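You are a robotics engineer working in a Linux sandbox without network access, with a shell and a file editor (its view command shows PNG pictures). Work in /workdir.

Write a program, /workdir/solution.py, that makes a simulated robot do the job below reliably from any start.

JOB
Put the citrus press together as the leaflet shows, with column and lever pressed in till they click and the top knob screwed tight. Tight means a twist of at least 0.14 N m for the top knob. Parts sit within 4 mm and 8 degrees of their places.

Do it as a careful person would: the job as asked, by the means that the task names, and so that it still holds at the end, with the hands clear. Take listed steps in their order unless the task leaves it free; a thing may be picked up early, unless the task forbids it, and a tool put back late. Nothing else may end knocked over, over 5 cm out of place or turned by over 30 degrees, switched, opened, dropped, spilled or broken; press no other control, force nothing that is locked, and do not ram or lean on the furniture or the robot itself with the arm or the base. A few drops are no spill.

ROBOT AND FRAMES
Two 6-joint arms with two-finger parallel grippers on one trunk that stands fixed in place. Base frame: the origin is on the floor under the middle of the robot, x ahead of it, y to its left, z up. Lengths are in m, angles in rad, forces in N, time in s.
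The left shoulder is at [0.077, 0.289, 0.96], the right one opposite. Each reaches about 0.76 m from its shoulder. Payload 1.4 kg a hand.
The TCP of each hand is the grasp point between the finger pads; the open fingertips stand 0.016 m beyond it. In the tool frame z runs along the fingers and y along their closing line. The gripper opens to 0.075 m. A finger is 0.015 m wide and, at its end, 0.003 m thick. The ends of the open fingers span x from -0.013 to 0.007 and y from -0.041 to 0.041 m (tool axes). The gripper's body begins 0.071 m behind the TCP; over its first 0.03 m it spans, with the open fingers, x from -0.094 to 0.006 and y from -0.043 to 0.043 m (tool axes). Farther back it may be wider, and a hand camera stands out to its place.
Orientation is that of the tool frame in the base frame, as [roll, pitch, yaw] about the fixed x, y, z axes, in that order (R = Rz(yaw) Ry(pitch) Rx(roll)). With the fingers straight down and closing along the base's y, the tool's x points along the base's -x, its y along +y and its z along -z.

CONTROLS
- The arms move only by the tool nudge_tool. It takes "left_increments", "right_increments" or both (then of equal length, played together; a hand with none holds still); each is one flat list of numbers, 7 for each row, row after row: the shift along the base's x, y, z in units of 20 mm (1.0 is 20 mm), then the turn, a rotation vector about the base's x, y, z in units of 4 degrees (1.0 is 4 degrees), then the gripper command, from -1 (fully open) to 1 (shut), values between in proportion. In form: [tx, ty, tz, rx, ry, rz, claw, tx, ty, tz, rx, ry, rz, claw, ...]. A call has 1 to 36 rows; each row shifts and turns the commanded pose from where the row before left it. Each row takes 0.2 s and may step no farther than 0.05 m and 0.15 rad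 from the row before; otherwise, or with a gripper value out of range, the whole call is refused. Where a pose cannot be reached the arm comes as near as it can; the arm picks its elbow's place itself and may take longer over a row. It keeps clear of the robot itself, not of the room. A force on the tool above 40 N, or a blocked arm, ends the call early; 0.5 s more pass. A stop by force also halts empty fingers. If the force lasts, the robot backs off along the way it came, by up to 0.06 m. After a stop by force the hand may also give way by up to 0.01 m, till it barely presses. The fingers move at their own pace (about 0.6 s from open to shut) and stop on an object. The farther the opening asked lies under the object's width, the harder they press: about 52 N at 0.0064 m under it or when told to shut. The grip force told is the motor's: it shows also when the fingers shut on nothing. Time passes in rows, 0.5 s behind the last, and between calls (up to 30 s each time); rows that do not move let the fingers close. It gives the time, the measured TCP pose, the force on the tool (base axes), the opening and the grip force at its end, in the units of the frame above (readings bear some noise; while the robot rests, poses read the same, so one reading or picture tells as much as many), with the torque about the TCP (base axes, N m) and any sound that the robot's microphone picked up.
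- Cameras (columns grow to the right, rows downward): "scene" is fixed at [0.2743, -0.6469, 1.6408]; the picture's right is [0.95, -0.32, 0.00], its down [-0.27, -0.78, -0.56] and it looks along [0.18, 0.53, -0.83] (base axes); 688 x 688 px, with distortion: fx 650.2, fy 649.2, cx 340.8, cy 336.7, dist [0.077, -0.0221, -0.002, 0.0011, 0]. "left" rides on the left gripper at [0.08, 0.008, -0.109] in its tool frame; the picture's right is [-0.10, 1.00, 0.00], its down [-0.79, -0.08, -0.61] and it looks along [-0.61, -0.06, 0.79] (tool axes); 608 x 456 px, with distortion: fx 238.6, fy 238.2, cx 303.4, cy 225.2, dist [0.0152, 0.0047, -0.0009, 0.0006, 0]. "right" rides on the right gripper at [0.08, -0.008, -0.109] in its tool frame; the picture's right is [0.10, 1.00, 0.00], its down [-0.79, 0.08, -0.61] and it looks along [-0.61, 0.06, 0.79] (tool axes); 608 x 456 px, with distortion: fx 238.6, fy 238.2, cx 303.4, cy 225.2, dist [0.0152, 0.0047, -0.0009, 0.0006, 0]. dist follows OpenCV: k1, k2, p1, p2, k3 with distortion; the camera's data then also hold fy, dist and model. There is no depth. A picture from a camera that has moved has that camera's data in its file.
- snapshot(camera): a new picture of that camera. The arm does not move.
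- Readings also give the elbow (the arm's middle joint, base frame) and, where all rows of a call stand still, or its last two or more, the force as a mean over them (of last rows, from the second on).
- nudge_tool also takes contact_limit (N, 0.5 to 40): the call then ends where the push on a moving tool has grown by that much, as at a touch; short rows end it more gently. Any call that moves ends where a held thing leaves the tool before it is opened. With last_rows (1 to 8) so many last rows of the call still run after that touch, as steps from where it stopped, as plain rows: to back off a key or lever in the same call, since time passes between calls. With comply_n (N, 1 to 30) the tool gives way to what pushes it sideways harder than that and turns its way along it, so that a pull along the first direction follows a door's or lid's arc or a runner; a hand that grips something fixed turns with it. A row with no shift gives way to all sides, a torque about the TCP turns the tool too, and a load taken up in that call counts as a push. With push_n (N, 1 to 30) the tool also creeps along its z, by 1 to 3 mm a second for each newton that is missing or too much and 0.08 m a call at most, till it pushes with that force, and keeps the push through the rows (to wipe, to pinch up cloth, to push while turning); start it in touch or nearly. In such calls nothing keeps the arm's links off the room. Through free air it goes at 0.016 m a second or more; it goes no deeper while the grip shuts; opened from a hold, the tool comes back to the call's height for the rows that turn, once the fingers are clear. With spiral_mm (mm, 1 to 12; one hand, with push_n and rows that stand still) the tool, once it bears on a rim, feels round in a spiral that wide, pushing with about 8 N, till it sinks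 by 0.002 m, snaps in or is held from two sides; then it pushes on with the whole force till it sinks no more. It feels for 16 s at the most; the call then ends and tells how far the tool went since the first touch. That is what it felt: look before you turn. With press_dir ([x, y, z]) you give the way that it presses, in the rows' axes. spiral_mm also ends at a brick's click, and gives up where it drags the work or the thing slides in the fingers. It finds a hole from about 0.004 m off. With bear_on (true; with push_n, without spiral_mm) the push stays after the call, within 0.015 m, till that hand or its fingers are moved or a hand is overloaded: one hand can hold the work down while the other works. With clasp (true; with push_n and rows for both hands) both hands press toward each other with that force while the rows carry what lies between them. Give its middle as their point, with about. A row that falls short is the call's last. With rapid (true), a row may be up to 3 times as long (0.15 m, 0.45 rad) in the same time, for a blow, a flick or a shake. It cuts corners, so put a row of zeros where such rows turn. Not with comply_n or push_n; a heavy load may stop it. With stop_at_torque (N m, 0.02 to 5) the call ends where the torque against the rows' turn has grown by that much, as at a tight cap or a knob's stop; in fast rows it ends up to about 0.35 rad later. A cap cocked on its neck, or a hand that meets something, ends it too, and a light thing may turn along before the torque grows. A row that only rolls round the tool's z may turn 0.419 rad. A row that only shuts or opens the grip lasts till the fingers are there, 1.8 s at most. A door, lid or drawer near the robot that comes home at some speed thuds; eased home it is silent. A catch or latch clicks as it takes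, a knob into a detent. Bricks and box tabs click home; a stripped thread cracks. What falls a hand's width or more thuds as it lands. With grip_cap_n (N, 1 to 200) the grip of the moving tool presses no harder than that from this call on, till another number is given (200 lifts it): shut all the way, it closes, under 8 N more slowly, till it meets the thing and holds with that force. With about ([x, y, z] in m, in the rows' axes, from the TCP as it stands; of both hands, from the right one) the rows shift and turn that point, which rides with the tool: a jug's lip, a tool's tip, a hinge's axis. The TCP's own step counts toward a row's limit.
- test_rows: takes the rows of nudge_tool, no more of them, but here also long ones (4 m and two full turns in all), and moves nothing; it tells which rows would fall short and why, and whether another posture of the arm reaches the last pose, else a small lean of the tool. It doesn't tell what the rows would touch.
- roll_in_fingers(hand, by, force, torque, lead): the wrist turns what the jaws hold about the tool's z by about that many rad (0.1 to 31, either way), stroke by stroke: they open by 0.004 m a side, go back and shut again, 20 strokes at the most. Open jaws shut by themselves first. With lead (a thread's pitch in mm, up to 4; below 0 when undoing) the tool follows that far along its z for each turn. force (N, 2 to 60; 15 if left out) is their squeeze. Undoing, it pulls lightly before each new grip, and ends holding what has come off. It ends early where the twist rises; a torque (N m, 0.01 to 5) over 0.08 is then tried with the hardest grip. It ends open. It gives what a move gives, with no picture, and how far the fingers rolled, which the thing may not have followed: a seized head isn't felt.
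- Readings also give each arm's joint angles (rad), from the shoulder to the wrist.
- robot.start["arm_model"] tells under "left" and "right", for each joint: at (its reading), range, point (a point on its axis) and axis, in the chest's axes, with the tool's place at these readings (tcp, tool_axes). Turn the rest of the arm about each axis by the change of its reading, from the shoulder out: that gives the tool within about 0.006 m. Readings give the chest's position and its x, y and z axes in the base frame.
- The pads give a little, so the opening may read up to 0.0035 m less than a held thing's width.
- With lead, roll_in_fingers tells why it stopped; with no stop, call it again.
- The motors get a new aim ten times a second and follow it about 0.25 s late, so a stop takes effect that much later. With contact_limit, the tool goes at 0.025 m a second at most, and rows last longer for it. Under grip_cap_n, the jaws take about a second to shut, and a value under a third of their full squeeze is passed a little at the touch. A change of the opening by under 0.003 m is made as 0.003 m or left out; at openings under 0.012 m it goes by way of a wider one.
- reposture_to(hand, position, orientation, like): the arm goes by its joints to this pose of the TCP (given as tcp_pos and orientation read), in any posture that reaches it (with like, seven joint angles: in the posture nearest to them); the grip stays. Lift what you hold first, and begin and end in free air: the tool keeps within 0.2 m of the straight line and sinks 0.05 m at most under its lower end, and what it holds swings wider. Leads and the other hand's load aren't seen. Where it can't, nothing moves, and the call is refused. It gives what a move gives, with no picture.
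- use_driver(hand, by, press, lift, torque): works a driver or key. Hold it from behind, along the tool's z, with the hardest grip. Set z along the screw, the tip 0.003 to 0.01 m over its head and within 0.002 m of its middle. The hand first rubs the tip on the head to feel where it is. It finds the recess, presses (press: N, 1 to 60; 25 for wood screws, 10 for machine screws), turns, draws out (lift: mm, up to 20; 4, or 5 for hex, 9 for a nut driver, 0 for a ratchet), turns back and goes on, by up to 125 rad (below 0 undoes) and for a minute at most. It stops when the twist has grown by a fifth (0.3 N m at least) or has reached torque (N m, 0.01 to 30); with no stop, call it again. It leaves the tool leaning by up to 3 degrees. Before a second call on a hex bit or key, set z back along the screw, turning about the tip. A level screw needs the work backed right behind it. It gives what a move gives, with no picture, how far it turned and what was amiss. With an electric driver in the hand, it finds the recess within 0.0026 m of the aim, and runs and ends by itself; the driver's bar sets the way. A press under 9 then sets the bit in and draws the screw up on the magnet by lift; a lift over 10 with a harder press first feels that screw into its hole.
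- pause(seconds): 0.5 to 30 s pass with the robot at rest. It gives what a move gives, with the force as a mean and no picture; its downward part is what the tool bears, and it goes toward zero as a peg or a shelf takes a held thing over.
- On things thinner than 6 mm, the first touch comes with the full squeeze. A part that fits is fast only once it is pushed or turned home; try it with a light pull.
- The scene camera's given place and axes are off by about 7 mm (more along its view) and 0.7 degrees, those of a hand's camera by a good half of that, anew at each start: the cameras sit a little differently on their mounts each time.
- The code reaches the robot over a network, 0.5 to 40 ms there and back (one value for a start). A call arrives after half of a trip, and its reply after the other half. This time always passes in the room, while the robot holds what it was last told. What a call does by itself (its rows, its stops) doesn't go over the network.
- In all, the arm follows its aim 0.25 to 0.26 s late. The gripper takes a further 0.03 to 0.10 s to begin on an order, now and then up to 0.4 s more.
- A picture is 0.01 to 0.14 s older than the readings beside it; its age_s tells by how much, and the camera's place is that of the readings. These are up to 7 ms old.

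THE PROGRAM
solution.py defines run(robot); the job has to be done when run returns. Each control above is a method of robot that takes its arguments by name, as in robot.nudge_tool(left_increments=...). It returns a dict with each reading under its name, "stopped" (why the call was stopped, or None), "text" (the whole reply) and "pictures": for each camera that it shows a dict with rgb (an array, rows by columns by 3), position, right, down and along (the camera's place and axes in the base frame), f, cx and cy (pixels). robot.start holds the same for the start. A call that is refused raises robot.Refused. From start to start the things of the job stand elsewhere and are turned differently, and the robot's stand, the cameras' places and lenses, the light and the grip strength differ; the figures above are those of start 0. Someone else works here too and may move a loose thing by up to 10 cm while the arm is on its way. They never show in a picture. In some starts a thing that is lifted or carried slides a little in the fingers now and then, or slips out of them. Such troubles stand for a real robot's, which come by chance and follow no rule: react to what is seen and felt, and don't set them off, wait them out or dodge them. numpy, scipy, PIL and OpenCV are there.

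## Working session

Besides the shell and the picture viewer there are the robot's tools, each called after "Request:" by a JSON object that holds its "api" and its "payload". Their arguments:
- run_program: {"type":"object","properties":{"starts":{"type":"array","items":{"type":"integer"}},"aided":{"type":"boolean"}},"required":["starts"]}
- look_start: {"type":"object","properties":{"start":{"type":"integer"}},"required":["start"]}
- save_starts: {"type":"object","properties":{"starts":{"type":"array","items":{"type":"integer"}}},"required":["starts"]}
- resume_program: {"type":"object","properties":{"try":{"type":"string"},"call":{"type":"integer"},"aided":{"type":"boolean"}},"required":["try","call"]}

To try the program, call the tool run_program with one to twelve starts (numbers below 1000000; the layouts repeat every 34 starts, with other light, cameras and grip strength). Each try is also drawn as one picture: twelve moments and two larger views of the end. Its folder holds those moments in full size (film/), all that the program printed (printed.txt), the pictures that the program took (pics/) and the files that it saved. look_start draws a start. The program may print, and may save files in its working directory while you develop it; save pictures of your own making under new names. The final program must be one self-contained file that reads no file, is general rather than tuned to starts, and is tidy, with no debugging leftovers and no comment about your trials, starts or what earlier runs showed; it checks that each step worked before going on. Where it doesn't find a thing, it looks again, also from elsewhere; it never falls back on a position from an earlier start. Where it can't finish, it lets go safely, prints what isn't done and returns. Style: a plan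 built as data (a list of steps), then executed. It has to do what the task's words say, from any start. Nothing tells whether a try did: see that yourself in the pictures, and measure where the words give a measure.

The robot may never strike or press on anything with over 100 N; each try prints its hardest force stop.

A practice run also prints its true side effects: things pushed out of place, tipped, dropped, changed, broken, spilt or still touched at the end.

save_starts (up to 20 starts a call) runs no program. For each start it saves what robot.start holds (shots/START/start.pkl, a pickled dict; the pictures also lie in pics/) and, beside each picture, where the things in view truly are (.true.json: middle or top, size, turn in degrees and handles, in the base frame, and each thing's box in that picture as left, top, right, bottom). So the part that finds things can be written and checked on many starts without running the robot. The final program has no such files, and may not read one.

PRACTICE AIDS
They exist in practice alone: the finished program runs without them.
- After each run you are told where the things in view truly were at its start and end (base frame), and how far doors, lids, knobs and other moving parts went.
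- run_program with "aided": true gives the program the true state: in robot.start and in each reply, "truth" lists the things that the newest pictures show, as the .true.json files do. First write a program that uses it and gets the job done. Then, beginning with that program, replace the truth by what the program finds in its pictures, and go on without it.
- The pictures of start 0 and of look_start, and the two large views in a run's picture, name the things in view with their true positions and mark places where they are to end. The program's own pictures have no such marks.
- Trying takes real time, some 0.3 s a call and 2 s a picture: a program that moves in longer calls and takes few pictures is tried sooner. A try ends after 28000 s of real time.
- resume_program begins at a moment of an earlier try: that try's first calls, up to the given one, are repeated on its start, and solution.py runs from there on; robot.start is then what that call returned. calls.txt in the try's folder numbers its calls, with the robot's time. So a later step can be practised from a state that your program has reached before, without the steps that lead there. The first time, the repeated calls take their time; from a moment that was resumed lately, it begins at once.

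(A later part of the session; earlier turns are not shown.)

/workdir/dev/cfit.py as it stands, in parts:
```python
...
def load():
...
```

```bash
cd /workdir; cat src/a_geom.py src/b_view.py src/c_hand.py dev/lib.py
```

```text
import itertools

import cv2
import numpy as np
from scipy.spatial.transform import Rotation

MM = 1e-3
DEG = np.pi / 180
UP = np.array([0.0, 0.0, 1.0])
HANDS = ("left", "right")


# ---------------------------------------------------------------- poses

def spin(vector):
    return cv2.Rodrigues(np.asarray(vector, float))[0]


def turn_of(matrix):
    return Rotation.from_matrix(matrix).as_rotvec()


def pose(place=(0, 0, 0), axes=None):
    out = np.eye(4)
    out[:3, 3] = place
    if axes is not None:
        out[:3, :3] = axes
    return out


def rot_x(angle):
    return pose(axes=spin((angle, 0, 0)))


def rot_y(angle):
    return pose(axes=spin((0, angle, 0)))


def rot_z(angle):
    return pose(axes=spin((0, 0, angle)))


def shift(x=0.0, y=0.0, z=0.0):
    return pose((x, y, z))


def inv(T):
    return pose(-T[:3, :3].T @ T[:3, 3], T[:3, :3].T)


def carry(T, points):
    return np.asarray(points) @ T[:3, :3].T + T[:3, 3]


def nudged(T, twist):
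    """T shifted by twist[:3] and turned about its own origin by twist[3:], both in the outer axes."""
    return pose(T[:3, 3] + twist[:3], spin(twist[3:]) @ T[:3, :3])


def twist_between(A, B):
    return np.r_[B[:3, 3] - A[:3, 3], turn_of(B[:3, :3] @ A[:3, :3].T)]


def gap(A, B):
    twist = twist_between(A, B)
    return np.linalg.norm(twist[:3]), np.linalg.norm(twist[3:])


def heading(T):
    return np.arctan2(T[1, 0], T[0, 0])


def wrap(angle):
    return (angle + np.pi) % (2 * np.pi) - np.pi


def skew(v):
    return np.array([[0, -v[2], v[1]], [v[2], 0, -v[0]], [-v[1], v[0], 0]])


def unit(v):
    return v / (np.linalg.norm(v, axis=-1, keepdims=True) + 1e-15)


# ---------------------------------------------------------------- meshes (built in mm)

def oblong(half_x, half_y, radius, z, x=0.0, y=0.0, facets=3):
    quarter = np.linspace(0, np.pi / 2, facets + 1)
    ring = [(x + sx * (half_x - radius) + radius * np.cos(a), y + sy * (half_y - radius) + radius * np.sin(a), z)
            for k, (sx, sy) in enumerate(((1, 1), (-1, 1), (-1, -1), (1, -1))) for a in quarter + k * np.pi / 2]
    return np.array(ring)


def lathe(profile, x=0.0, y=0.0, facets=36):
    a = np.arange(facets) * 2 * np.pi / facets
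    return [np.c_[x + r * np.cos(a), y + r * np.sin(a), np.full(facets, float(z))] for r, z in profile]


def bevelled(half_x, half_y, radius, low, high, bevel, x=0.0, y=0.0, facets=3, foot=None):
    """The rings of a block's outer wall, from the bottom up, with rounded upper and lower edges."""
    foot = bevel if foot is None else foot
    a = np.array([0, 0.5, 1]) * np.pi / 2
    steps = [(foot * (1 - np.sin(t)), low + foot * (1 - np.cos(t))) for t in a] if foot else [(0, low)]
    steps += [(bevel * (1 - np.cos(t)), high - bevel * (1 - np.sin(t))) for t in a]
    return [oblong(half_x - d, half_y - d, max(radius - d, 0.3), z, x, y, facets) for d, z in steps]


def capped(rings):
    return [0 * rings[0] + rings[0].mean(0)] + rings + [0 * rings[-1] + rings[-1].mean(0)]


def sleeve(half, bore, radius, low, high, bevel, foot=None):
    hole = [oblong(bore, bore, 0, z) for z in (high, low)]
    return hole[1:] + bevelled(half, half, radius, low, high, bevel, foot=foot) + hole


class Mesh:
    """Closed surfaces, each lofted through a list of rings."""

    def __init__(self, *lofts):
        points, faces = [], []
        for rings in lofts:
            n, first = len(rings[0]), sum(map(len, points))
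            k = np.arange(n)
            for i in range(len(rings) - 1):
                a, b = first + i * n + k, first + i * n + (k + 1) % n
                faces += [np.c_[a, b, b + n], np.c_[a, b + n, a + n]]
            points += list(rings)
        self.points = np.vstack(points) * MM
        _, index, back = np.unique(np.round(self.points, 7) + 0.0, axis=0, return_index=True, return_inverse=True)
        faces = index[back.ravel()][np.vstack(faces)]
        corners = self.points[faces]
        normals = np.cross(corners[:, 1] - corners[:, 0], corners[:, 2] - corners[:, 0])
        area = np.linalg.norm(normals, axis=1)
        keep = area > 1e-11
        self.faces, self.normals, self.area = faces[keep], unit(normals[keep]), area[keep] / 2
        sides = np.sort(self.faces[:, [0, 1, 1, 2, 2, 0]].reshape(-1, 2), axis=1)
        order = np.lexsort(sides.T)
        twin = np.flatnonzero((sides[order][1:] == sides[order][:-1]).all(1))
        beside = np.c_[order[twin], order[twin + 1]] // 3
        bend = (self.normals[beside[:, 0]] * self.normals[beside[:, 1]]).sum(1)
        bent = bend < 0.99995
        self.edges, self.beside, self.crease = sides[order[twin]][bent], beside[bent], bend[bent] < 0.62
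        self.low, self.high = self.points.min(0), self.points.max(0)
        self.centre = (self.low + self.high) / 2
        self.radius = np.linalg.norm(self.points - self.centre, axis=1).max()

    def facing(self, eye):
        return ((eye - self.points[self.faces[:, 0]]) * self.normals).sum(1) > 0

    def contour(self, eye):
        """The edges that draw a line as seen from the eye: outlines and sharp creases."""
        front = self.facing(eye)[self.beside]
        return self.edges[(front[:, 0] != front[:, 1]) | (front[:, 0] & self.crease)]

    def hides(self, eye, points, slack=0.6 * MM):
        """Which of the points lie behind this mesh as seen from the eye."""
        rays = points - eye
        length = np.linalg.norm(rays, axis=1)
        rays = rays / length[:, None]
        near = np.linalg.norm(np.cross(rays, self.centre - eye), axis=1) < self.radius
        hidden = np.zeros(len(points), bool)
        front = self.facing(eye)
        if near.any() and front.any():
            corners = self.points[self.faces[front]] - eye
            inside = np.ones((near.sum(), front.sum()), bool)
            for i in range(3):
                inside &= rays[near] @ unit(np.cross(corners[:, i], corners[:, (i + 1) % 3])).T < -1e-7
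            ray, face = np.nonzero(inside)
            ray, normals = np.flatnonzero(near)[ray], self.normals[front][face]
            reach = (corners[face, 0] * normals).sum(1) / (rays[ray] * normals).sum(1)
            hidden[ray[(reach > 0) & (reach < length[ray] - slack)]] = True
        return hidden


# ---------------------------------------------------------------- pictures

class View:
    """One picture with its lens, and the edge maps drawn from it."""

    def __init__(self, camera, picture):
        self.camera = camera
        self.rgb = np.asarray(picture["rgb"], np.float32)
        self.height, self.width = self.rgb.shape[:2]
        self.focal = np.array([picture["f"], picture.get("fy", picture["f"])])
        self.middle = np.array([picture["cx"], picture["cy"]])
        self.lens = np.asarray(picture.get("dist", np.zeros(5)), float)
        u, _, vt = np.linalg.svd(np.array([picture[k] for k in ("right", "down", "along")]).T)
        self.told = pose(picture["position"], u @ vt)
        self.pose = self.told
        self.free = np.ones((self.height, self.width), np.uint8)
        r, g, b = np.moveaxis(np.log(self.rgb + 22), 2, 0)
        chroma = cv2.GaussianBlur(np.dstack([2.2 * (r - g), 1.2 * (g - b)]), (0, 0), 0.8)
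        self.tones = np.dstack([cv2.GaussianBlur(0.4 * r + 0.45 * g + 0.15 * b, (0, 0), 0.55), chroma])
        self.maps = {}

    def pixels(self, local):
        depth = np.maximum(local[..., 2], 0.01)
        x, y = local[..., 0] / depth, local[..., 1] / depth
        k1, k2, p1, p2, k3 = self.lens
        r2 = np.minimum(x * x + y * y, 2.8 if self.camera != "scene" else 1.0)
        gain = 1 + r2 * (k1 + r2 * (k2 + r2 * k3))
        bent = np.stack([x * gain + 2 * p1 * x * y + p2 * (r2 + 2 * x * x),
                         y * gain + p1 * (r2 + 2 * y * y) + 2 * p2 * x * y], -1)
        return bent * self.focal + self.middle

    def project(self, points):
        return self.pixels(carry(inv(self.pose), points))

    def shows(self, pixels, border=3):
        u, v = np.moveaxis(np.round(np.clip(pixels, -9, 9999)).astype(int), -1, 0)
        inside = (u >= border) & (v >= border) & (u < self.width - border) & (v < self.height - border)
        return inside & (self.free[np.clip(v, 0, self.height - 1), np.clip(u, 0, self.width - 1)] > 0)

    def edge_maps(self, spread):
        """How clearly an edge runs past each pixel, for eight directions of its normal."""
        if 0 not in self.maps:
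            gx, gy = (cv2.Sobel(self.tones, cv2.CV_32F, *d) / 8 for d in ((1, 0), (0, 1)))
            xx, xy, yy = (cv2.GaussianBlur((a * b).sum(2), (0, 0), 0.6) for a, b in ((gx, gx), (gx, gy), (gy, gy)))
            size = np.sqrt((xx - yy) ** 2 + 4 * xy * xy) + 1e-9
            clear = size / (size + 0.035 ** 2) * size / (xx + yy + 1e-9)
            self.maps[0] = np.stack([
                clear * np.maximum(((xx - yy) * np.cos(a) + 2 * xy * np.sin(a)) / size, 0) ** 2
                for a in np.arange(8) * np.pi / 4]).astype(np.float32)
        if spread not in self.maps:
            disc = cv2.getStructuringElement(cv2.MORPH_ELLIPSE, (2 * spread + 1,) * 2)
            self.maps[spread] = np.stack([cv2.GaussianBlur(cv2.dilate(m, disc), (0, 0), 0.7 * spread)
                                          for m in self.maps[0]])
        return self.maps[spread]

    def trace(self, mesh, T, covers=(), spacing=3.0, masked=True):
        """Points along the lines that the mesh at pose T draws in this picture, as a Trace."""
        eye = carry(inv(T), self.pose[:3, 3])
        edges = mesh.contour(eye)
        ends = self.project(carry(T, mesh.points[edges]))
        length = np.minimum(np.linalg.norm(ends[:, 1] - ends[:, 0], axis=1), 900) + 1e-9
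        total = np.cumsum(length)
        run = np.arange(spacing / 2, total[-1] if len(total) else 0, spacing)
        which = np.searchsorted(total, run)
        part = 1 - (total[which] - run) / length[which]
        edges = edges[which]
        a, b = mesh.points[edges[:, 0]], mesh.points[edges[:, 1]]
        trace = Trace(points=a + (b - a) * part[:, None], along=unit(b - a), edges=edges, part=part)
        world = carry(T, trace.points)
        keep = carry(inv(self.pose), world)[:, 2] > 0.02
        if masked:
            keep &= self.shows(self.project(world))
        for cover, at in [(mesh, T), *covers]:
            if keep.any():
                back = inv(at)
                keep[keep] = ~cover.hides(carry(back, self.pose[:3, 3]), carry(back, world[keep]))
        return trace.only(keep)

    def place(self, trace, T):
        """A trace's points in the base frame, their pixels, edge normals, and the pixel step along the normal per m."""
        world = carry(T, trace.points)
        local = carry(inv(self.pose), world)
        pixels = self.pixels(local)
        slope = np.stack([(self.pixels(local + d) - pixels) / 1e-5 for d in self.pose[:3, :3] * 1e-5], -1)
        along = unit(np.einsum("nij,nj->ni", slope, trace.along @ T[:3, :3].T))
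        normals = along[:, ::-1] * [1, -1]
        return world, pixels, normals, np.einsum("ni,nij->nj", normals, slope)

    def strength(self, pixels, normals, spread):
        """Edge clearness under the pixels; those out of sight count as undecided."""
        bins = np.round(np.arctan2(normals[..., 1], normals[..., 0]) * 8 / np.pi).astype(int) % 8
        u, v = np.moveaxis(np.round(np.clip(pixels, 0, [self.width - 1, self.height - 1])).astype(int), -1, 0)
        return np.where(self.shows(pixels), self.edge_maps(spread)[bins, v, u], 0.15)

    def crossings(self, pixels, normals, reach):
        """The edges met along each normal: their offsets in pixels and their clearness (four for each point)."""
        steps = np.arange(-reach - 1, reach + 1.1, 0.5)
        line = pixels[:, None] + steps[:, None] * normals[:, None]
        along = (normals[:, ::-1] * [1, -1])[:, None]
        a, b, c = (cv2.remap(self.tones, (line + k * along).astype(np.float32), None, cv2.INTER_CUBIC,
                             borderMode=cv2.BORDER_REPLICATE) for k in (-1.2, 0, 1.2))
        mean = (a + b + c) / 3
        rise = np.linalg.norm(mean[:, 2:] - mean[:, :-2], axis=2)
        slant = np.linalg.norm(c - a, axis=2)[:, 2:-2] / 2.4
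        left, mid, right = rise[:, :-2], rise[:, 1:-1], rise[:, 2:]
        offset = steps[2:-2] + 0.25 * (left - right) / np.minimum(left - 2 * mid + right, -1e-9)
        clear = mid ** 2 / (mid ** 2 + 0.04 ** 2) * np.exp(-3 * (slant / (mid + 1e-6)) ** 2) * np.minimum(mid / 0.25, 1) ** 0.3
        clear *= (mid > left) & (mid >= right) & (mid > 0.015)
        best = np.argsort(-clear, axis=1)[:, :4]
        clear = np.take_along_axis(clear, best, 1)
        return np.where(clear > 0, np.take_along_axis(offset, best, 1), 0), clear


class Trace:
    def __init__(self, **columns):
        self.__dict__.update(columns)

    def __len__(self):
        return len(self.points)

    def only(self, keep):
        return Trace(**{name: column[keep] for name, column in self.__dict__.items()})


def matched(offsets, clear, width):
    """For each point the likeliest offset and its weight, for a model that is right to within the width."""
    vote = clear * np.exp(-0.5 * (offsets / width) ** 2)
    best = vote.argmax(1)[:, None]
    return np.take_along_axis(offsets, best, 1)[:, 0], vote.max(1) / (vote.sum(1) + 0.12)


# ---------------------------------------------------------------- the gripper as its own camera sees it

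def finger_mesh(side, carries_slide):
    """One finger of the shut gripper in the tool frame; sections are z, inner y, outer y and rear x."""
    root = [(-67.5, 5.2, 23.1, -85), (-49, 4.2, 23.1, -71)] if carries_slide else [
        (-60.5, 5.2, 25.1, -85), (-52.3, 4.5, 24.6, -71)]
    rings = []
    for z, inner, outer, rear in root + [(-30, 2.3, 15.3, -46.9), (-10.9, 0.5, 7.3, -27.6), (15.9, 0, 2.5, -5.4)]:
        ring = np.array([(6.8, inner, z), (6.8, outer, z), (rear, outer if z < -55 else inner + 2.6, z), (rear, inner, z)])
        rings.append((ring * [1, side, 1])[::side])
    lofts = [capped(rings)]
    if carries_slide:
        lofts.append(capped([oblong(8, 19.9, 0, z, x=-1.4, y=-side * 14.9, facets=1) for z in (-75.5, -62.4)]))
    return Mesh(*lofts)


class Gripper:
    def __init__(self, hand):
        side = 1 if hand == "left" else -1
        self.fingers = {s: finger_mesh(s, s == side) for s in (-1, 1)}
        self.rail = Mesh(capped([oblong(40, 40.2, 0, z, x=-41.2, y=2.9 * side, facets=1) for z in (-110, -68.9)]))
        self.housing = Mesh(capped([oblong(45, 50, 0, z, x=-38, facets=1) for z in (-190, -72)]))

    def pieces(self, tool, opening):
        return [(mesh, tool @ shift(y=s * opening / 2)) for s, mesh in self.fingers.items()] + [(self.rail, tool)]

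    def blot(self, view, tool, opening):
        """Mark the part of the picture that the gripper covers."""
        covered = np.zeros_like(view.free)
        for mesh, T in self.pieces(tool, opening) + [(self.housing, tool)]:
            pixels = np.round(np.clip(view.project(carry(T, mesh.points)), -2000, 2000)).astype(np.int32)
            for corners in pixels[mesh.faces]:
                cv2.fillConvexPoly(covered, corners, 1)
        view.free = 1 - cv2.dilate(covered, cv2.getStructuringElement(cv2.MORPH_ELLIPSE, (7, 7)))
import sys,glob,pickle
sys.path.insert(0,'/workdir/dev')
for f in sorted(glob.glob('/workdir/src/*.py')): exec(compile(open(f).read(),f,'exec'))
np.set_printoptions(precision=2,suppress=True,linewidth=170)
def draw(view,items,sc=2,crop=None):
    im=cv2.resize(view.rgb[...,::-1].astype(np.uint8),None,fx=sc,fy=sc,interpolation=cv2.INTER_CUBIC)
    for u,col in items:
        for p in u: cv2.circle(im,tuple(np.round(((p+0.5)*sc-0.5)*4).astype(int)),2,col,-1,cv2.LINE_AA,2)
    if crop is not None:
        x0,y0,x1,y1=[int(c*sc) for c in crop]; im=np.pad(im,((900,900),(900,900),(0,0)))[y0+900:y1+900,x0+900:x1+900]
    return np.ascontiguousarray(im)
def sheet(ims,cols,name='/workdir/v/a.png'):
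    H=max(i.shape[0] for i in ims); W=max(i.shape[1] for i in ims)
    ims=[np.pad(i,((0,H-i.shape[0]),(0,W-i.shape[1]),(0,0))) for i in ims]
    while len(ims)%cols: ims.append(ims[0]*0)
    cv2.imwrite(name,np.vstack([np.hstack(ims[i:i+cols]) for i in range(0,len(ims),cols)]))
def label(im,s): cv2.putText(im,str(s),(3,14),0,0.5,(0,255,0),1); return im
```

```bash
cd /workdir; cat dev/x0.py dev/cadm.py dev/efit.py
```

```text
import numpy as np, time, os, pickle
from scipy.spatial.transform import Rotation as Rot
def rv(v): return Rot.from_rotvec(v).as_matrix()
def rx(a): c,s=np.cos(a),np.sin(a); return np.array([[1,0,0],[0,c,-s],[0,s,c]])
def ry(a): c,s=np.cos(a),np.sin(a); return np.array([[c,0,s],[0,1,0],[-s,0,c]])
def rz(a): c,s=np.cos(a),np.sin(a); return np.array([[c,-s,0],[s,c,0],[0,0,1]])
DOWN=np.diag([-1.,1,-1]); D=np.radians
def ori(az,tilt): return rz(D(az))@ry(-D(tilt))@DOWN
SH={'left':np.array([0.06,0.3,0.96]),'right':np.array([0.06,-0.3,0.96])}
L1=0.264; L2=np.hypot(0.245,0.06); A2=np.arctan2(0.245,0.06)
LO=np.array([-2.5,-1.53,0.035,-1.535,-1.53,-2.05]); HI=np.array([2.5,2.05,3.05,1.535,1.53,2.05])
T0=ry(np.pi/2)
def fk(h,q):
    R=rz(q[0]); a=q[1]; b=a+q[2]-np.pi/2; ph=b+q[3]
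    w=np.array([0.02+L1*np.sin(a)+L2*np.sin(b+A2)+0.074*np.cos(ph),0,L1*np.cos(a)+L2*np.cos(b+A2)-0.074*np.sin(ph)])
    Rt=R@ry(ph)@rz(q[4])@rx(q[5])@T0
    return SH[h]+R@w+Rt@[0.044,0,0.1663],Rt
def ik(h,p,R,m=0.03):
    w=np.array(p)-R@[0.044,0,0.1663]-SH[h]; q0=np.arctan2(w[1],w[0])
    M=rz(-q0)@R@T0.T; z=M[:,0]
    q4=np.arcsin(z[1]); ph=np.arctan2(-z[2],z[0])
    N=rz(-q4)@ry(-ph)@M; q5=np.arctan2(N[2,1],N[1,1])
    r=np.hypot(w[0],w[1])-0.02-0.074*np.cos(ph); v=w[2]+0.074*np.sin(ph)
    c=(r*r+v*v-L1*L1-L2*L2)/(2*L1*L2)
    if abs(c)>1: return None
    e=np.arccos(c); a=np.arctan2(r,v)-np.arctan2(L2*np.sin(e),L1+L2*np.cos(e))
    q2=e-A2+np.pi/2; q=np.array([q0,a,q2,ph-(a+q2-np.pi/2),q4,q5])
    return q if np.all(q>LO+m) and np.all(q<HI-m) else None
class Bot:
    def __init__(s,robot):
        s.robot=robot; s.r=robot.start; s.cmd={h:s.pose(h) for h in SH}; s.claw={h:-1 for h in SH}; s.log=[]
    def pose(s,h): return np.array(s.r[h+'_tcp_pos']), Rot.from_euler('xyz',s.r[h+'_orientation']).as_matrix()
    def path(s,h,P,**k):
        rows=[]; p0,R0=s.cmd[h]
        for p,R in P:
            rows.append(list((p-p0)/0.02)+list(np.degrees(Rot.from_matrix(R@R0.T).as_rotvec())/4)+[s.claw[h]]); p0,R0=p,R
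        for i in range(0,len(rows),36):
            s.r=s.robot.nudge_tool(**{h+'_increments':sum(rows[i:i+36],[])},**k)
            if s.r['stopped']: print('STOP',s.r['stopped']); s.cmd[h]=s.pose(h); return s.r
        s.cmd[h]=(p0,R0); return s.r
    def line(s,h,p,R=None,step=0.025,hold=0,**k):
        p0,R0=s.cmd[h]; R=R0 if R is None else R; p=np.array(p,float); w=Rot.from_matrix(R@R0.T).as_rotvec()
        n=int(max(1,np.ceil(max(np.linalg.norm(p-p0)/step,np.linalg.norm(w)/0.12))))
        return s.path(h,[(p0+(p-p0)*u,rv(w*u)@R0) for u in list(np.arange(1,n+1)/n)+[1]*hold],**k)
    def grip(s,h,c):
        s.claw[h]=c; return s.line(h,*s.cmd[h])
    def snap(s,c,tag=''):
        r=s.robot.snapshot(camera=c); p=r['pictures'][c]
        s.log.append(dict(cam=c,tag=tag,pic=p,truth=r.get('truth'),r={k:v for k,v in s.r.items() if k not in('pictures','truth')})); return p
    def save(s): pickle.dump(s.log,open('log.pkl','wb'))
    def jpath(s,h,Q):
        P=[]; q0=ik(h,*s.cmd[h],m=-0.1)
        for q in Q:
            n=1
            while True:
                F=[fk(h,q0+(q-q0)*u) for u in np.arange(n+1)/n]
                if all(np.linalg.norm(a[0]-b[0])<0.04 and Rot.from_matrix(a[1]@b[1].T).magnitude()<0.14 for a,b in zip(F,F[1:])): break
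                n+=1
            P+=F[1:]; q0=q
        return P
    def rows(s,h,P):
        rows=[]; p0,R0=s.cmd[h]
        for p,R in P:
            rows+=list((p-p0)/0.02)+list(np.degrees(Rot.from_matrix(R@R0.T).as_rotvec())/4)+[s.claw[h]]; p0,R0=p,R
        return rows
    def goto(s,h,p,R,zmin=0.83):
        q=ik(h,p,R)
        if q is None: return False
        q0=ik(h,*s.cmd[h],m=-0.1)
        vias=[[],[np.r_[(q[0]+q0[0])/2,0.35,1.5,1.0,0,(q[5]+q0[5])/2]],[np.r_[q0[0],0.35,1.5,1.0,0,q0[5]],np.r_[q[0],0.35,1.5,1.0,0,q[5]]]]
        z=min(zmin,p[2]-0.002,s.cmd[h][0][2]-0.002)
        for v in vias:
            P=s.jpath(h,v+[q]); 
            if all(a[2]>z and (a+B@[0.08,0,-0.109])[2]>z-0.02 and not ((a+B@[0.08,0,-0.109])[0]<0.17 and (a+B@[0.08,0,-0.109])[2]<0.97) and a[0]>0.19 for a,B in P):
                s.path(h,P+[P[-1]])
                if np.linalg.norm(s.pose(h)[0]-p)>0.012 or any('reach' in k for k in s.r):
                    print('short',[(k,v) for k,v in s.r.items() if 'reach' in k],s.pose(h)[0]); s.cmd[h]=s.pose(h); return False
                return True
        return False
import sys; sys.path.insert(0,'/workdir/src')
from a_geom import *
P0=dict(
 base=dict(hx=65,y0=-155,y1=35,rc=30,h=16,bev=2,foot=2,bh=20,bore=10.6,brc=2,top=45,bb=2,floor=12,cy=-80,ro=33,ri=29.5,rh=19),
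 ring=dict(half=19,bore=10.7,rc=2,h=27,bev=2,foot=2,cy=-80,ro=41,ri=33.5,rl=0.01,rh=18,nw=8,nl=2,nh=18),
 head=dict(half=20,bore=10.7,rc=2,h=45,bev=2.5,foot=2.5,cy=-80,nw=7,nl=15,nh=38,ny=-50,r0=36,r1=35,r2=30,r3=21,r4=10,dh=42,hx=35,hy=0.01,ho=10,hi=5.5,hh=38,hl=16,fx=45,fy=12,fl=1),
 spacer=dict(half=15,bore=10.7,rc=1.5,h=40,bev=1.5,foot=1.5),
 buffer=dict(half=17,bore=10.7,rc=2.5,h=16,bev=2.5,foot=2.5),
 cup=dict(ro=28,ri=26.8,h=52,fl=2,rb=27.5),
 funnel=dict(ro=39.5,ri=37.8,h=42,led=32,rl=30,zc=24,rs=12,zs=6,zo=28,rn=32,zn=20,rb=14,zb=6),
 strainer=dict(ro=35.5,t=2.5,r0=24.5,r1=23.5,r2=19,r3=10,h=41),
 knob=dict(r=17,h=24,bev=2,zl=6,rn=10),
 spring=dict(ro=18,ri=16,h=48),
 column=dict(half=10,c0=1.5,cz=1.5,top=200,tz=204,th=7,rs=4,h=216),
 lever=dict(rp=5,lp=72,rg=11,c=3,h=142,ct=5,cb=3,cz=5),
)
def lofts(n,p):
    globals().update({'_'+k:v for k,v in p.items()})
    if n=='base':
        plate=bevelled(_hx,(_y1-_y0)/2,_rc,0,_h,_bev,y=(_y1+_y0)/2,facets=6,foot=_foot)
        plate=[r*np.c_[1-_tap*(r[:,1]+55)/10000,np.ones((len(r),2))] for r in plate]
        return [capped(plate),
          [oblong(_bore,_bore,0,_h+.01)]+[oblong(_bl,_bl,_brc,_h+.01)]+bevelled(_bh,_bh,_brc,_h+.01,_top,_bb,foot=0)[1:]+[oblong(_bore,_bore,0,z) for z in (_top,_h+.01)],
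          lathe([(_ri,_h+.01),(_ro,_h+.01),(_ro,_rh),(_ri,_rh),(_ri,_h+.01)],y=_cy)]
    if n=='ring':
        return [sleeve(_half,_bore,_rc,0,_h,_bev,_foot),lathe([(_ri,_rl),(_ro,_rl),(_ro,_rh),(_ri,_rh),(_ri,_rl)],y=_cy),capped(bevelled(_nw,14,1,_nl,_nh,1,y=-29,foot=0))]
    if n=='head':
        return [sleeve(_half,_bore,_rc,0,_h,_bev,_foot),capped(bevelled(_nw,(-15-_ny)/2,2,_nl,_nh,2,y=(-15+_ny)/2)),
          lathe([(0,0),(_r0,0),(_r1,_dh*.25),(_r2,_dh*.55),(_r3,_dh*.8),(_r4,_dh*.95),(0,_dh)],y=_cy),
          lathe([(0,_hl),(_ho,_hl),(_ho,_hh),(_hi,_hh),(_hi,_hl+1),(0,_hl+1)],x=_hx,y=_hy,facets=24),
          capped(bevelled((_fx-18)/2,_fy,1,_fl,_hl,1,x=(_fx+18)/2))]
    if n in('spacer','buffer'): return [sleeve(_half,_bore,_rc,0,_h,_bev,_foot)]
    if n=='cup': return [lathe([(0,0),(_rb,0),(_ro,_h),(_ri,_h),(_ri-_ro+_rb,_fl),(0,_fl)])]
    if n=='funnel': return [lathe([(_rs,0),(_rb,0),(_rb,_zb),(_rn,_zn),(_ro,_zo),(_ro,_h),(_ri,_h),(_ri,_led),(_rl,_led),(_rl,_zc),(_rs,_zs),(_rs,0)])]
    if n=='strainer': return [lathe([(0,0),(_ro,0),(_ro,_t),(_r0,_t),(_r1,13),(_r2,25),(_r3,36),(0,_h)])]
    if n=='knob': return [lathe([(0,0),(_rn,0),(_rn,_zl),(_r,_zl),(_r,_h-_bev),(_r-_bev,_h),(0,_h)])]
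    if n=='spring': return [lathe([(_ri,0),(_ro,0),(_ro,_h),(_ri,_h),(_ri,0)])]
    if n=='column': return [capped([oblong(a,a,0,z,facets=1) for a,z in((_half-_c0,0),(_half,_cz),(_half,_top),(_th,_tz))]),lathe([(0,_tz+.01),(_rs,_tz+.01),(_rs,_h),(0,_h)],facets=16)]
    if n=='lever': return [lathe([(0,0),(_rp,0),(_rp,_lp),(_rg-_cb,_lp),(_rg,_lp+_c),(_rg,_h-_cz),(_rg-_ct,_h),(0,_h)],facets=24)]
P0['base']=dict(hx=60,tap=15,y0=-151,y1=39,rc=30,h=15,bev=3,foot=3,bh=20,bl=21,bore=10.3,brc=3,top=45,bb=3,cy=-80,ro=34,ri=30,rh=19)
P0['ring'].update(bore=10.3,rc=3,bev=3,foot=3,ri=34,rh=20,nh=20,nl=0.5)
P0['head'].update(bore=10.3,rc=3,bev=3,foot=3,nw=8,nh=35.5,r0=35.5,hx=38,ho=10.7,hi=5.3,hh=34,hl=13,fx=49,fy=11)
P0['funnel'].update(led=29,rl=32,zc=20,rs=14,zo=27,rn=32,zn=16,rb=16)
P0['buffer'].update(bore=10.3,rc=3.5,bev=3.5,foot=3.5); P0['spacer'].update(bore=10.3,rc=2,bev=2,foot=2)
P0['knob'].update(r=17.5,zl=7.5,rn=11.5); P0['column'].update(top=202,tz=204,th=8); P0['lever'].update(lp=70,ct=3.5,cb=2)
NAME={'press base':'base','ring arm':'ring','press head':'head','square spacer':'spacer','rubber buffer':'buffer','juice cup':'cup','juice funnel':'funnel','strainer cone':'strainer','top knob':'knob','return spring':'spring','square column':'column','press lever':'lever'}
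CEN={'base':(0,-56,22.5),'ring':(0,-51,13.5),'head':(5,-48.5,22.5),'column':(0,0,108),'lever':(0,0,71)}
def truepose(t,flip=1):
    n=NAME[t['name']]; c=np.array(CEN.get(n,(0,0,t['size'][2]*500)))*MM
    R=rot_z(t['yaw']*DEG)
    if n=='column': R=R@rot_y(-np.pi/2)
    if n=='lever': R=R@rot_x(-np.pi/2)@rot_z(0)
    ctr=np.array(t['centre']); 
    if n not in('column','lever') and abs(t['foot_top_z'][0]-0.74)<0.0006: ctr[2]=0.74+c[2]
    return shift(*ctr)@R@shift(*-c)
from cfit import *
import x0
from scipy.optimize import least_squares
def fkT(h,q): return pose(*x0.fk(h,q))
def tau(h,q):
    # gravity torque guess
    R=x0.rz(q[0]); a=q[1]; b=a+q[2]-np.pi/2; ph=b+q[3]; T=fkT(h,q); c=R.T@(carry(T,[-0.044,0,-0.11])-x0.SH[h])
    e=0.02+x0.L1*np.sin(a); w=e+x0.L2*np.sin(b+x0.A2); j=w+0.074*np.cos(ph)
    mass=[(1.3,(0.02+e)/2),(1.0,(e+w)/2),(0.5,(w+j)/2),(0.9,c[0])]
    t=[sum(m*(x-o) for m,x in mass[i:]) for i,o in enumerate((0.02,e,w))]
    d=(R.T@T[:3,:3]@[0,0,0.056])
    return 9.81*np.array([0,t[0],t[1],t[2],-0.9*np.sin(ph)*d[1],0])
SIG=dict(j=[3*DEG]*6,g=[0.01]*4,b=[5e-3]*3+[DEG]*3,p=[5e-3]*3,t=[1e-3]*3+[0.3*DEG]*3,s=[0.02]*6,l=[3e-3]*3)
def model(v,x,kind):
    p={};i=0
    for k in kind: p[k]=x[i:i+len(SIG[k])]; i+=len(SIG[k])
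    q=v.qq+p['j']
    if 'g' in p: q=q+v.tau*np.r_[0,p['g'],0]
    if 's' in p: q=q+p['s']*(v.qq-[0,0.5,1.6,0.8,0,0])
    T=fkT(v.camera,q); S=x0.SH[v.camera]
    if 'b' in p: T=shift(*S)@nudged(np.eye(4),p['b'])@shift(*-S)@T
    if 'p' in p: T=shift(*p['p'])@T
    if 't' in p: T=T@nudged(np.eye(4),p['t'])
    return T
def armfit(W,F,kind):
    for v in W: v.qq=x0.ik(v.camera,v.read[:3,3],v.read[:3,:3],m=-0.2); v.tau=tau(v.camera,v.qq); v.true=nudged(v.read,F[v.run,v.i][0]); v.Lw=np.linalg.cholesky(np.linalg.inv(np.linalg.inv(F[v.run,v.i][1]+np.eye(6))+np.diag([3e-4**2]*3+[(0.08*DEG)**2]*3))).T
    S=np.concatenate([SIG[k] for k in kind])
    s=least_squares(lambda z:np.r_[np.concatenate([v.Lw@twist_between(model(v,z*S,kind),v.true) for v in W]),z*0.5],np.zeros(len(S)),loss='soft_l1')
    return s.x*S,s.cost
if __name__=='__main__':
  V=load(); P,off,F=pickle.load(open('dev/cfit.pkl','rb'))
  for rnd in range(2):
    for run in ('006_start19','006_start3'):
      for h in HANDS:
        A=[v for v in V if v.run==run and v.camera==h]; armfit(A,F,'j'); W=[v for v in A if F[v.run,v.i][2]>0.66]
        for kind in (('j','jg','jp','jgp','jb','jgb','jgt','jgpt','jgbts') if rnd else ())+('jgbt',):
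            x,c=armfit(W,F,kind); r=np.array([twist_between(model(v,x,kind),v.true) for v in W])
            if rnd: print(run[9:],h,kind,round(c),'mad',np.median(abs(r),0)[:3]*1.48e3,np.median(abs(r),0)[3:]*1.48/DEG, (np.r_[x[:6]/DEG,x[6:]*1e3]) if kind in('jgp','jgb') else '')
        for v in A: v.x=twist_between(v.read,model(v,x,'jgbt'))
    if rnd: break
    P=copy.deepcopy(cadm.P0)
    fixed={('base','top'),('cup','h'),('spacer','h'),('buffer','h'),('head','h'),('column','h'),('lever','h'),('spring','h'),('spring','ro'),('spring','ri'),('cup','ro'),('cup','ri'),('funnel','ro'),('funnel','ri')}
    off=fit(V,P,[(6,3,0),(6,3,1),(6,2,1),(6,2,1),(4,1.5,1),(4,1.5,1),(4,1,1),(3,1,1),(3,0.8,1),(3,0.8,1)],fixed)
    F={(v.run,v.i):(v.x,v.H,np.mean(v.q)) for v in V}; pickle.dump((P,off,F),open('dev/cfit.pkl','wb'))
    print({k:np.r_[x[:3]*1e3,x[3:]/DEG] for k,x in off.items() if k[1] in('base','ring','head','lever','column')})
    show(V,[('3',i) for i in (24,25,26,51,53,61,63,79)]+[('19',i) for i in (24,26,64,85)])
```

View /workdir/start0/pics/000_scene.png

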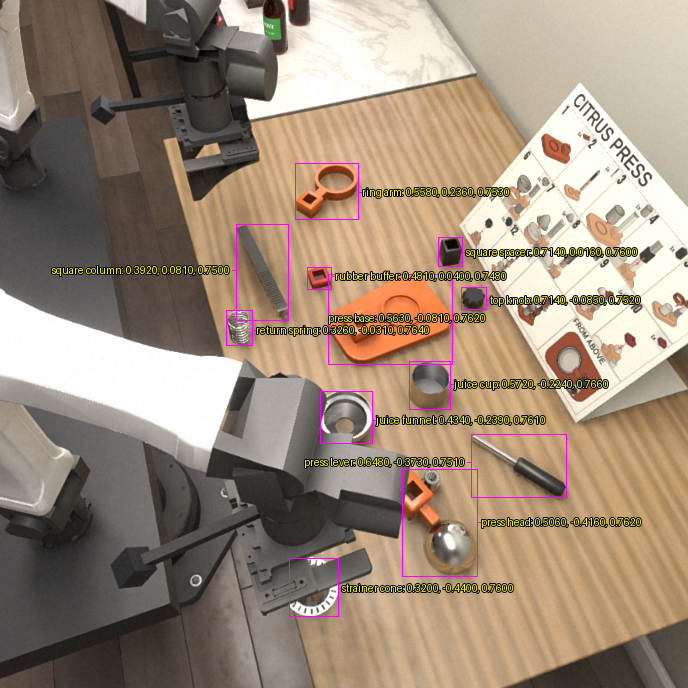

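```bash
cd /workdir; ls runs/005_start19/pics | head -50; cat shots/0/pics/*scene.true.json | head -c 2500; cat dev/cfit.py; python -c "
import pickle
P,off,F=pickle.load(open('dev/cfit.pkl','rb'))
for k,v in P.items(): print(k,{a:round(float(b),1) for a,b in v.items()})"
```

```text
000_left.json
000_left.png
000_right.json
000_right.png
000_scene.json
000_scene.png
003_right.json
003_right.png
006_right.json
006_right.png
008_right.json
008_right.png
010_right.json
010_right.png
013_right.json
013_right.png
015_right.json
015_right.png
017_right.json
017_right.png
023_left.json
023_left.png
025_left.json
025_left.png
027_left.json
027_left.png
031_right.json
031_right.png
033_right.json
033_right.png
036_right.json
036_right.png
038_right.json
038_right.png
042_right.json
042_right.png
044_right.json
044_right.png
046_right.json
046_right.png
050_right.json
050_right.png
052_right.json
052_right.png
054_right.json
054_right.png
057_right.json
057_right.png
059_right.json
059_right.png
{"time_s": 0.0, "things": [{"name": "press base", "centre": [0.563, -0.081, 0.762], "size": [0.131, 0.19, 0.045], "yaw": 101.0, "tilt": 0, "foot_top_z": [0.74, 0.785], "box": [328, 274, 452, 364]}, {"name": "juice cup", "centre": [0.572, -0.224, 0.766], "size": [0.056, 0.056, 0.052], "yaw": 5.0, "tilt": 0, "foot_top_z": [0.74, 0.792], "box": [409, 361, 450, 409]}, {"name": "square spacer", "centre": [0.714, 0.016, 0.76], "size": [0.03, 0.03, 0.04], "yaw": -6.0, "tilt": 0, "foot_top_z": [0.74, 0.78], "box": [438, 237, 462, 266]}, {"name": "ring arm", "centre": [0.558, 0.236, 0.753], "size": [0.082, 0.14, 0.027], "yaw": 124.0, "tilt": 0, "foot_top_z": [0.74, 0.767], "box": [295, 163, 358, 219]}, {"name": "juice funnel", "centre": [0.434, -0.239, 0.761], "size": [0.079, 0.079, 0.042], "yaw":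 -49.0, "tilt": 0, "foot_top_z": [0.74, 0.782], "box": [320, 391, 372, 443]}, {"name": "strainer cone", "centre": [0.32, -0.44, 0.76], "size": [0.071, 0.071, 0.041], "yaw": -45.0, "tilt": 0, "foot_top_z": [0.74, 0.781], "box": [289, 558, 338, 616]}, {"name": "return spring", "centre": [0.326, -0.031, 0.764], "size": [0.036, 0.036, 0.048], "yaw": -121.0, "tilt": 0, "foot_top_z": [0.74, 0.788], "box": [226, 310, 252, 345]}, {"name": "press head", "centre": [0.506, -0.416, 0.762], "size": [0.085, 0.137, 0.045], "yaw": 20.0, "tilt": 0, "foot_top_z": [0.74, 0.785], "box": [402, 469, 477, 576]}, {"name": "rubber buffer", "centre": [0.481, 0.04, 0.748], "size": [0.034, 0.034, 0.016], "yaw": 88.0, "tilt": 0, "foot_top_z": [0.74, 0.756], "box": [307, 267, 331, 289]}, {"name": "square column", "centre": [0.392, 0.081, 0.75], "size": [0.02, 0.02, 0.216], "yaw": 96.0, "tilt": 90, "foot_top_z": [0.74, 0.76], "box": [236, 224, 288, 320]}, {"name": "top knob", "centre": [0.714, -0.085, 0.752], "size": [0.036, 0.036, 0.024], "yaw": 171.0, "tilt": 0, "foot_top_z": [0.74, 0.764], "box": [461, 287, 486, 309]}, {"name": "press lever", "centre": [0.648, -0.373, 0.751], "size": [0.022, 0.022, 0.142], "yaw": -144.0, "tilt": 90, "foot_top_z": [0.738, 0.764], "box": [471, 434, 566, 497]}]}from lib import *
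import cadm, gfit, copy, os
g,X=pickle.load(open('dev/gfit.pkl','rb'))
GR={h:Gripper(h) for h in HANDS}
def readpose(r,h): return pose(r[h+'_tcp_pos'],Rotation.from_euler('xyz',r[h+'_orientation']).as_matrix())
def load():
    V=[]
    for run in ('006_start19','006_start3'):
        for i,l in enumerate(pickle.load(open(f'runs/{run}/log.pkl','rb'))):
            if l['tag'] not in cadm.NAME: continue
            h=l['cam']; v=View(h,l['pic']); v.rgb=v.rgb.astype(np.uint8); v.mount=nudged(gfit.nominal(h),X[run+h]); v.read=v.told@inv(gfit.nominal(h))
            v.pose=v.read@v.mount; GR[h].blot(v,v.read,0.075); v.x=np.zeros(6); v.run=run; v.i=i; v.tag=cadm.NAME[l['tag']]; v.r=l['r']
            v.parts={cadm.NAME[t['name']]:cadm.truepose(t) for t in l['truth'] if t['name'] in cadm.NAME}
            V.append(v)
    return V
def coarse(v,M):
    W=[];N=[]
    for n,T in v.parts.items():
        if n=='spring': continue
        tr=v.trace(M[n],T,spacing=6)
        if len(tr): w,u,nm,_=v.place(tr,T); W.append(w);N.append(nm)
    W=np.vstack(W);N=np.vstack(N); x=np.zeros(6)
    for step,n,spread in((1.2,5,5),(0.5,2,2)):
        a=np.arange(-n,n+1)*step*DEG
        C=[np.r_[0,0,0,d] for d in itertools.product(a,a,a)]
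        sc=[v.strength(v.pixels(carry(inv(nudged(v.read,x+c)@v.mount),W)),N,spread).mean() for c in C]; x=x+C[int(np.argmax(sc))]
        a=np.arange(-2,3)*step*3*MM
        C=[np.r_[d,0,0,0] for d in itertools.product(a,a,a)]
        sc=[v.strength(v.pixels(carry(inv(nudged(v.read,x+c)@v.mount),W)),N,spread).mean() for c in C]; x=x+C[int(np.argmax(sc))]
    v.x=x; v.maps={}
def fit(V,P,sched,fixed=(),off=None):
    K=[(n,k) for n in P for k in P[n]]; G=[(r,n) for r in('006_start19','006_start3') for n in P]
    off=off if off is not None else {q:np.zeros(6) for q in G}; P0=copy.deepcopy(P)
    for it,(reach,width,free) in enumerate(sched):
        M={n:Mesh(*cadm.lofts(n,p)) for n,p in P.items()}
        dV={n:np.array([(np.vstack(sum(cadm.lofts(n,{**P[n],k:P[n][k]+0.001}),[]))*MM-M[n].points)/0.001 for k in P[n]]) for n in P}
        n0=len(K)+6*len(G); N=n0+6*len(V); H=np.zeros((N,N)); b=np.zeros(N); rr={n:[] for n in P}
        for vi,v in enumerate(V):
            tool=nudged(v.read,v.x); v.pose=tool@v.mount; v.items=[]; v.q=[]
            Ts={n:nudged(T,off[v.run,n]) for n,T in v.parts.items()}
            for n,T in Ts.items():
                if np.linalg.norm(T[:3,3]-v.pose[:3,3])>0.55: continue
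                tr=v.trace(M[n],T,[(M[k],Ts[k]) for k in Ts if k!=n])
                if not len(tr): continue
                W,u,nm,sl=v.place(tr,T); r,w=matched(*v.crossings(u,nm,reach),width); v.items+=[(u[w>0.4],(0,255,0)),(u[w<=0.4],(255,0,0))]; rr[n]+=list(r*(w>0.4)+np.where(w>0.4,0,np.nan)); v.q+=list(w)
                if n=='spring': w=w*0.01
                d=dV[n][:,tr.edges[:,0]]*(1-tr.part[:,None])+dV[n][:,tr.edges[:,1]]*tr.part[:,None]
                Jd=(d*(sl@T[:3,:3])).sum(2).T
                J=np.c_[Jd*free,sl,np.cross(W-T[:3,3],sl),-sl,-np.cross(W-tool[:3,3],sl)]
                ix=np.r_[[K.index((n,k)) for k in P[n]],len(K)+6*G.index((v.run,n))+np.arange(6),n0+6*vi+np.arange(6)]
                H[np.ix_(ix,ix)]+=(J.T*w)@J/4; b[ix]+=(J.T*w)@r/4
            ix=n0+6*vi+np.arange(6); v.H=H[np.ix_(ix,ix)].copy()
        sp=lambda n:[4e-4,4e-4,5e-4,0.5*DEG,3*DEG,0.4*DEG] if n=='lever' else [4e-4,4e-4,1e-5,1e-4,1e-4,0.4*DEG]
        sig=np.r_[[1e-3 if q in fixed else 3 for q in K],np.concatenate([sp(n) for _,n in G]),np.tile([8e-3]*3+[3*DEG]*3,len(V))]
        x0=np.r_[[P[n][k]-P0[n][k] for n,k in K],np.concatenate([off[q] for q in G]),np.concatenate([v.x for v in V])]
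        C=np.linalg.inv(H+np.diag(sig**-2.)); d=C@(b-x0/sig**2)
        for i,(n,k) in enumerate(K): P[n][k]+=float(np.clip(d[i],-1.5,1.5))
        for i,q in enumerate(G): off[q]=off[q]+d[len(K)+6*i:][:6]
        for i,v in enumerate(V): v.x=v.x+d[n0+6*i:][:6]
        print(it,{n:(round(float(np.nanstd(r)),2),round(float(np.isfinite(r).mean()),2)) for n,r in rr.items()},flush=True) if it==len(sched)-1 else 0
    for n in P: print(n,' '.join(f"{k}={P[n][k]:.1f}"+('?' if C[K.index((n,k)),K.index((n,k))]**.5>0.4 else '') for k in P[n]))
    return off
def show(V,sel,w=260,h=190,sc=2,cols=4):
    ims=[]
    for v in V:
        if (v.run[9:],v.i) in sel:
            n=v.tag; c=v.project(carry(v.parts[n],Mesh(*cadm.lofts(n,cadm.P0[n])).centre[None]))[0]
            ims.append(label(draw(v,v.items,sc,(c[0]-w/2,c[1]-h/2,c[0]+w/2,c[1]+h/2))[:int(h*sc)-1,:int(w*sc)-1].copy(),f'{v.run} {v.i}'))
    sheet(ims,cols)
if __name__=='__main__':
    V=load(); P=copy.deepcopy(cadm.P0); M={n:Mesh(*cadm.lofts(n,p)) for n,p in P.items()}
    for v in V: coarse(v,M)
    fixed={('base','top'),('cup','h'),('spacer','h'),('buffer','h'),('head','h'),('column','h'),('lever','h'),('spring','h'),('spring','ro'),('spring','ri')}
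    off=fit(V,P,[(10,5,0),(8,4,0),(8,4,1),(8,3,1),(6,2,1),(6,2,1),(4,1.5,1),(4,1,1),(3,1,1),(3,0.8,1)],fixed)
    pickle.dump((P,off,{(v.run,v.i):(v.x,v.H,np.mean(v.q)) for v in V}),open('dev/cfit.pkl','wb'))
    print(np.array([np.mean(v.q) for v in V]))
    show(V,[('3',i) for i in (24,25,26,44,46,60,62,64,50,51,56,29,71,72,79,75)])
base {'hx': 60.2, 'tap': 13.4, 'y0': -150.3, 'y1': 40.2, 'rc': 31.1, 'h': 18.3, 'bev': 4.2, 'foot': 6.9, 'bh': 20.7, 'bl': 20.0, 'bore': 10.2, 'brc': 1.5, 'top': 45.0, 'bb': 2.8, 'cy': -79.9, 'ro': 33.4, 'ri': 30.4, 'rh': 18.1}
ring {'half': 18.9, 'bore': 10.3, 'rc': 3.1, 'h': 27.0, 'bev': 2.9, 'foot': 3.2, 'cy': -80.1, 'ro': 41.1, 'ri': 34.0, 'rl': 0.5, 'rh': 19.5, 'nw': 8.0, 'nl': 0.2, 'nh': 20.7}
head {'half': 20.0, 'bore': 10.2, 'rc': 1.3, 'h': 45.0, 'bev': 3.5, 'foot': 2.5, 'cy': -80.3, 'nw': 8.1, 'nl': 14.4, 'nh': 35.3, 'ny': -50.3, 'r0': 35.1, 'r1': 35.1, 'r2': 28.5, 'r3': 22.8, 'r4': 13.6, 'dh': 41.0, 'hx': 38.1, 'hy': -0.2, 'ho': 10.8, 'hi': 5.3, 'hh': 33.6, 'hl': 12.2, 'fx': 49.2, 'fy': 10.8, 'fl': -0.1}
spacer {'half': 14.8, 'bore': 10.2, 'rc': 2.1, 'h': 40.0, 'bev': 2.5, 'foot': 2.0}
buffer {'half': 17.0, 'bore': 10.2, 'rc': 3.6, 'h': 16.0, 'bev': 3.5, 'foot': 3.4}
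cup {'ro': 28.0, 'ri': 26.8, 'h': 52.0, 'fl': 2.6, 'rb': 27.8}
funnel {'ro': 39.5, 'ri': 37.8, 'h': 42.0, 'led': 29.9, 'rl': 31.5, 'zc': 17.6, 'rs': 13.9, 'zs': 4.5, 'zo': 27.3, 'rn': 32.2, 'zn': 15.0, 'rb': 14.4, 'zb': 7.4}
strainer {'ro': 35.6, 't': 2.4, 'r0': 24.8, 'r1': 24.5, 'r2': 21.4, 'r3': 11.6, 'h': 42.4}
knob {'r': 18.1, 'h': 24.0, 'bev': 3.4, 'zl': 7.9, 'rn': 11.8}
spring {'ro': 18.0, 'ri': 16.0, 'h': 48.0}
column {'half': 9.9, 'c0': 2.0, 'cz': 2.8, 'top': 201.4, 'tz': 203.5, 'th': 8.3, 'rs': 3.6, 'h': 216.0}
lever {'rp': 4.5, 'lp': 70.0, 'rg': 10.6, 'c': 4.7, 'h': 142.0, 'ct': 3.4, 'cb': 1.7, 'cz': 5.9}
```

```bash
cd /workdir; cat dev/mont.py; ls v; ls runs/005_start19/pics/*.png | wc -l; python dev/mont.py v/a.png 5 0.5 runs/005_start19/pics/0[0-6]*.png
```

```text
import sys, cv2, numpy as np
# usage: mont.py out cols scale files... (file may be path@x0,y0,x1,y1)
out=sys.argv[1]; cols=int(sys.argv[2]); sc=float(sys.argv[3]); ims=[]
for f in sys.argv[4:]:
    p,*c=f.split('@'); im=cv2.imread(p)
    if c: x0,y0,x1,y1=map(int,c[0].split(',')); im=im[y0:y1,x0:x1]
    im=cv2.resize(im,None,fx=sc,fy=sc,interpolation=cv2.INTER_CUBIC if sc>1 else cv2.INTER_AREA)
    cv2.putText(im,p.split('/')[-1][:-4],(3,14),0,0.5,(0,255,0),1); ims.append(im)
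H=max(i.shape[0] for i in ims); W=max(i.shape[1] for i in ims)
ims=[np.pad(i,((0,H-i.shape[0]),(0,W-i.shape[1]),(0,0))) for i in ims]
while len(ims)%cols: ims.append(ims[0]*0)
cv2.imwrite(out,np.vstack([np.hstack(ims[i:i+cols]) for i in range(0,len(ims),cols)]))
a.png
b.png
leaf.png
sc0.png
sc12.png
sc18.png
sc24.png
sc30.png
sc6.png
86
```

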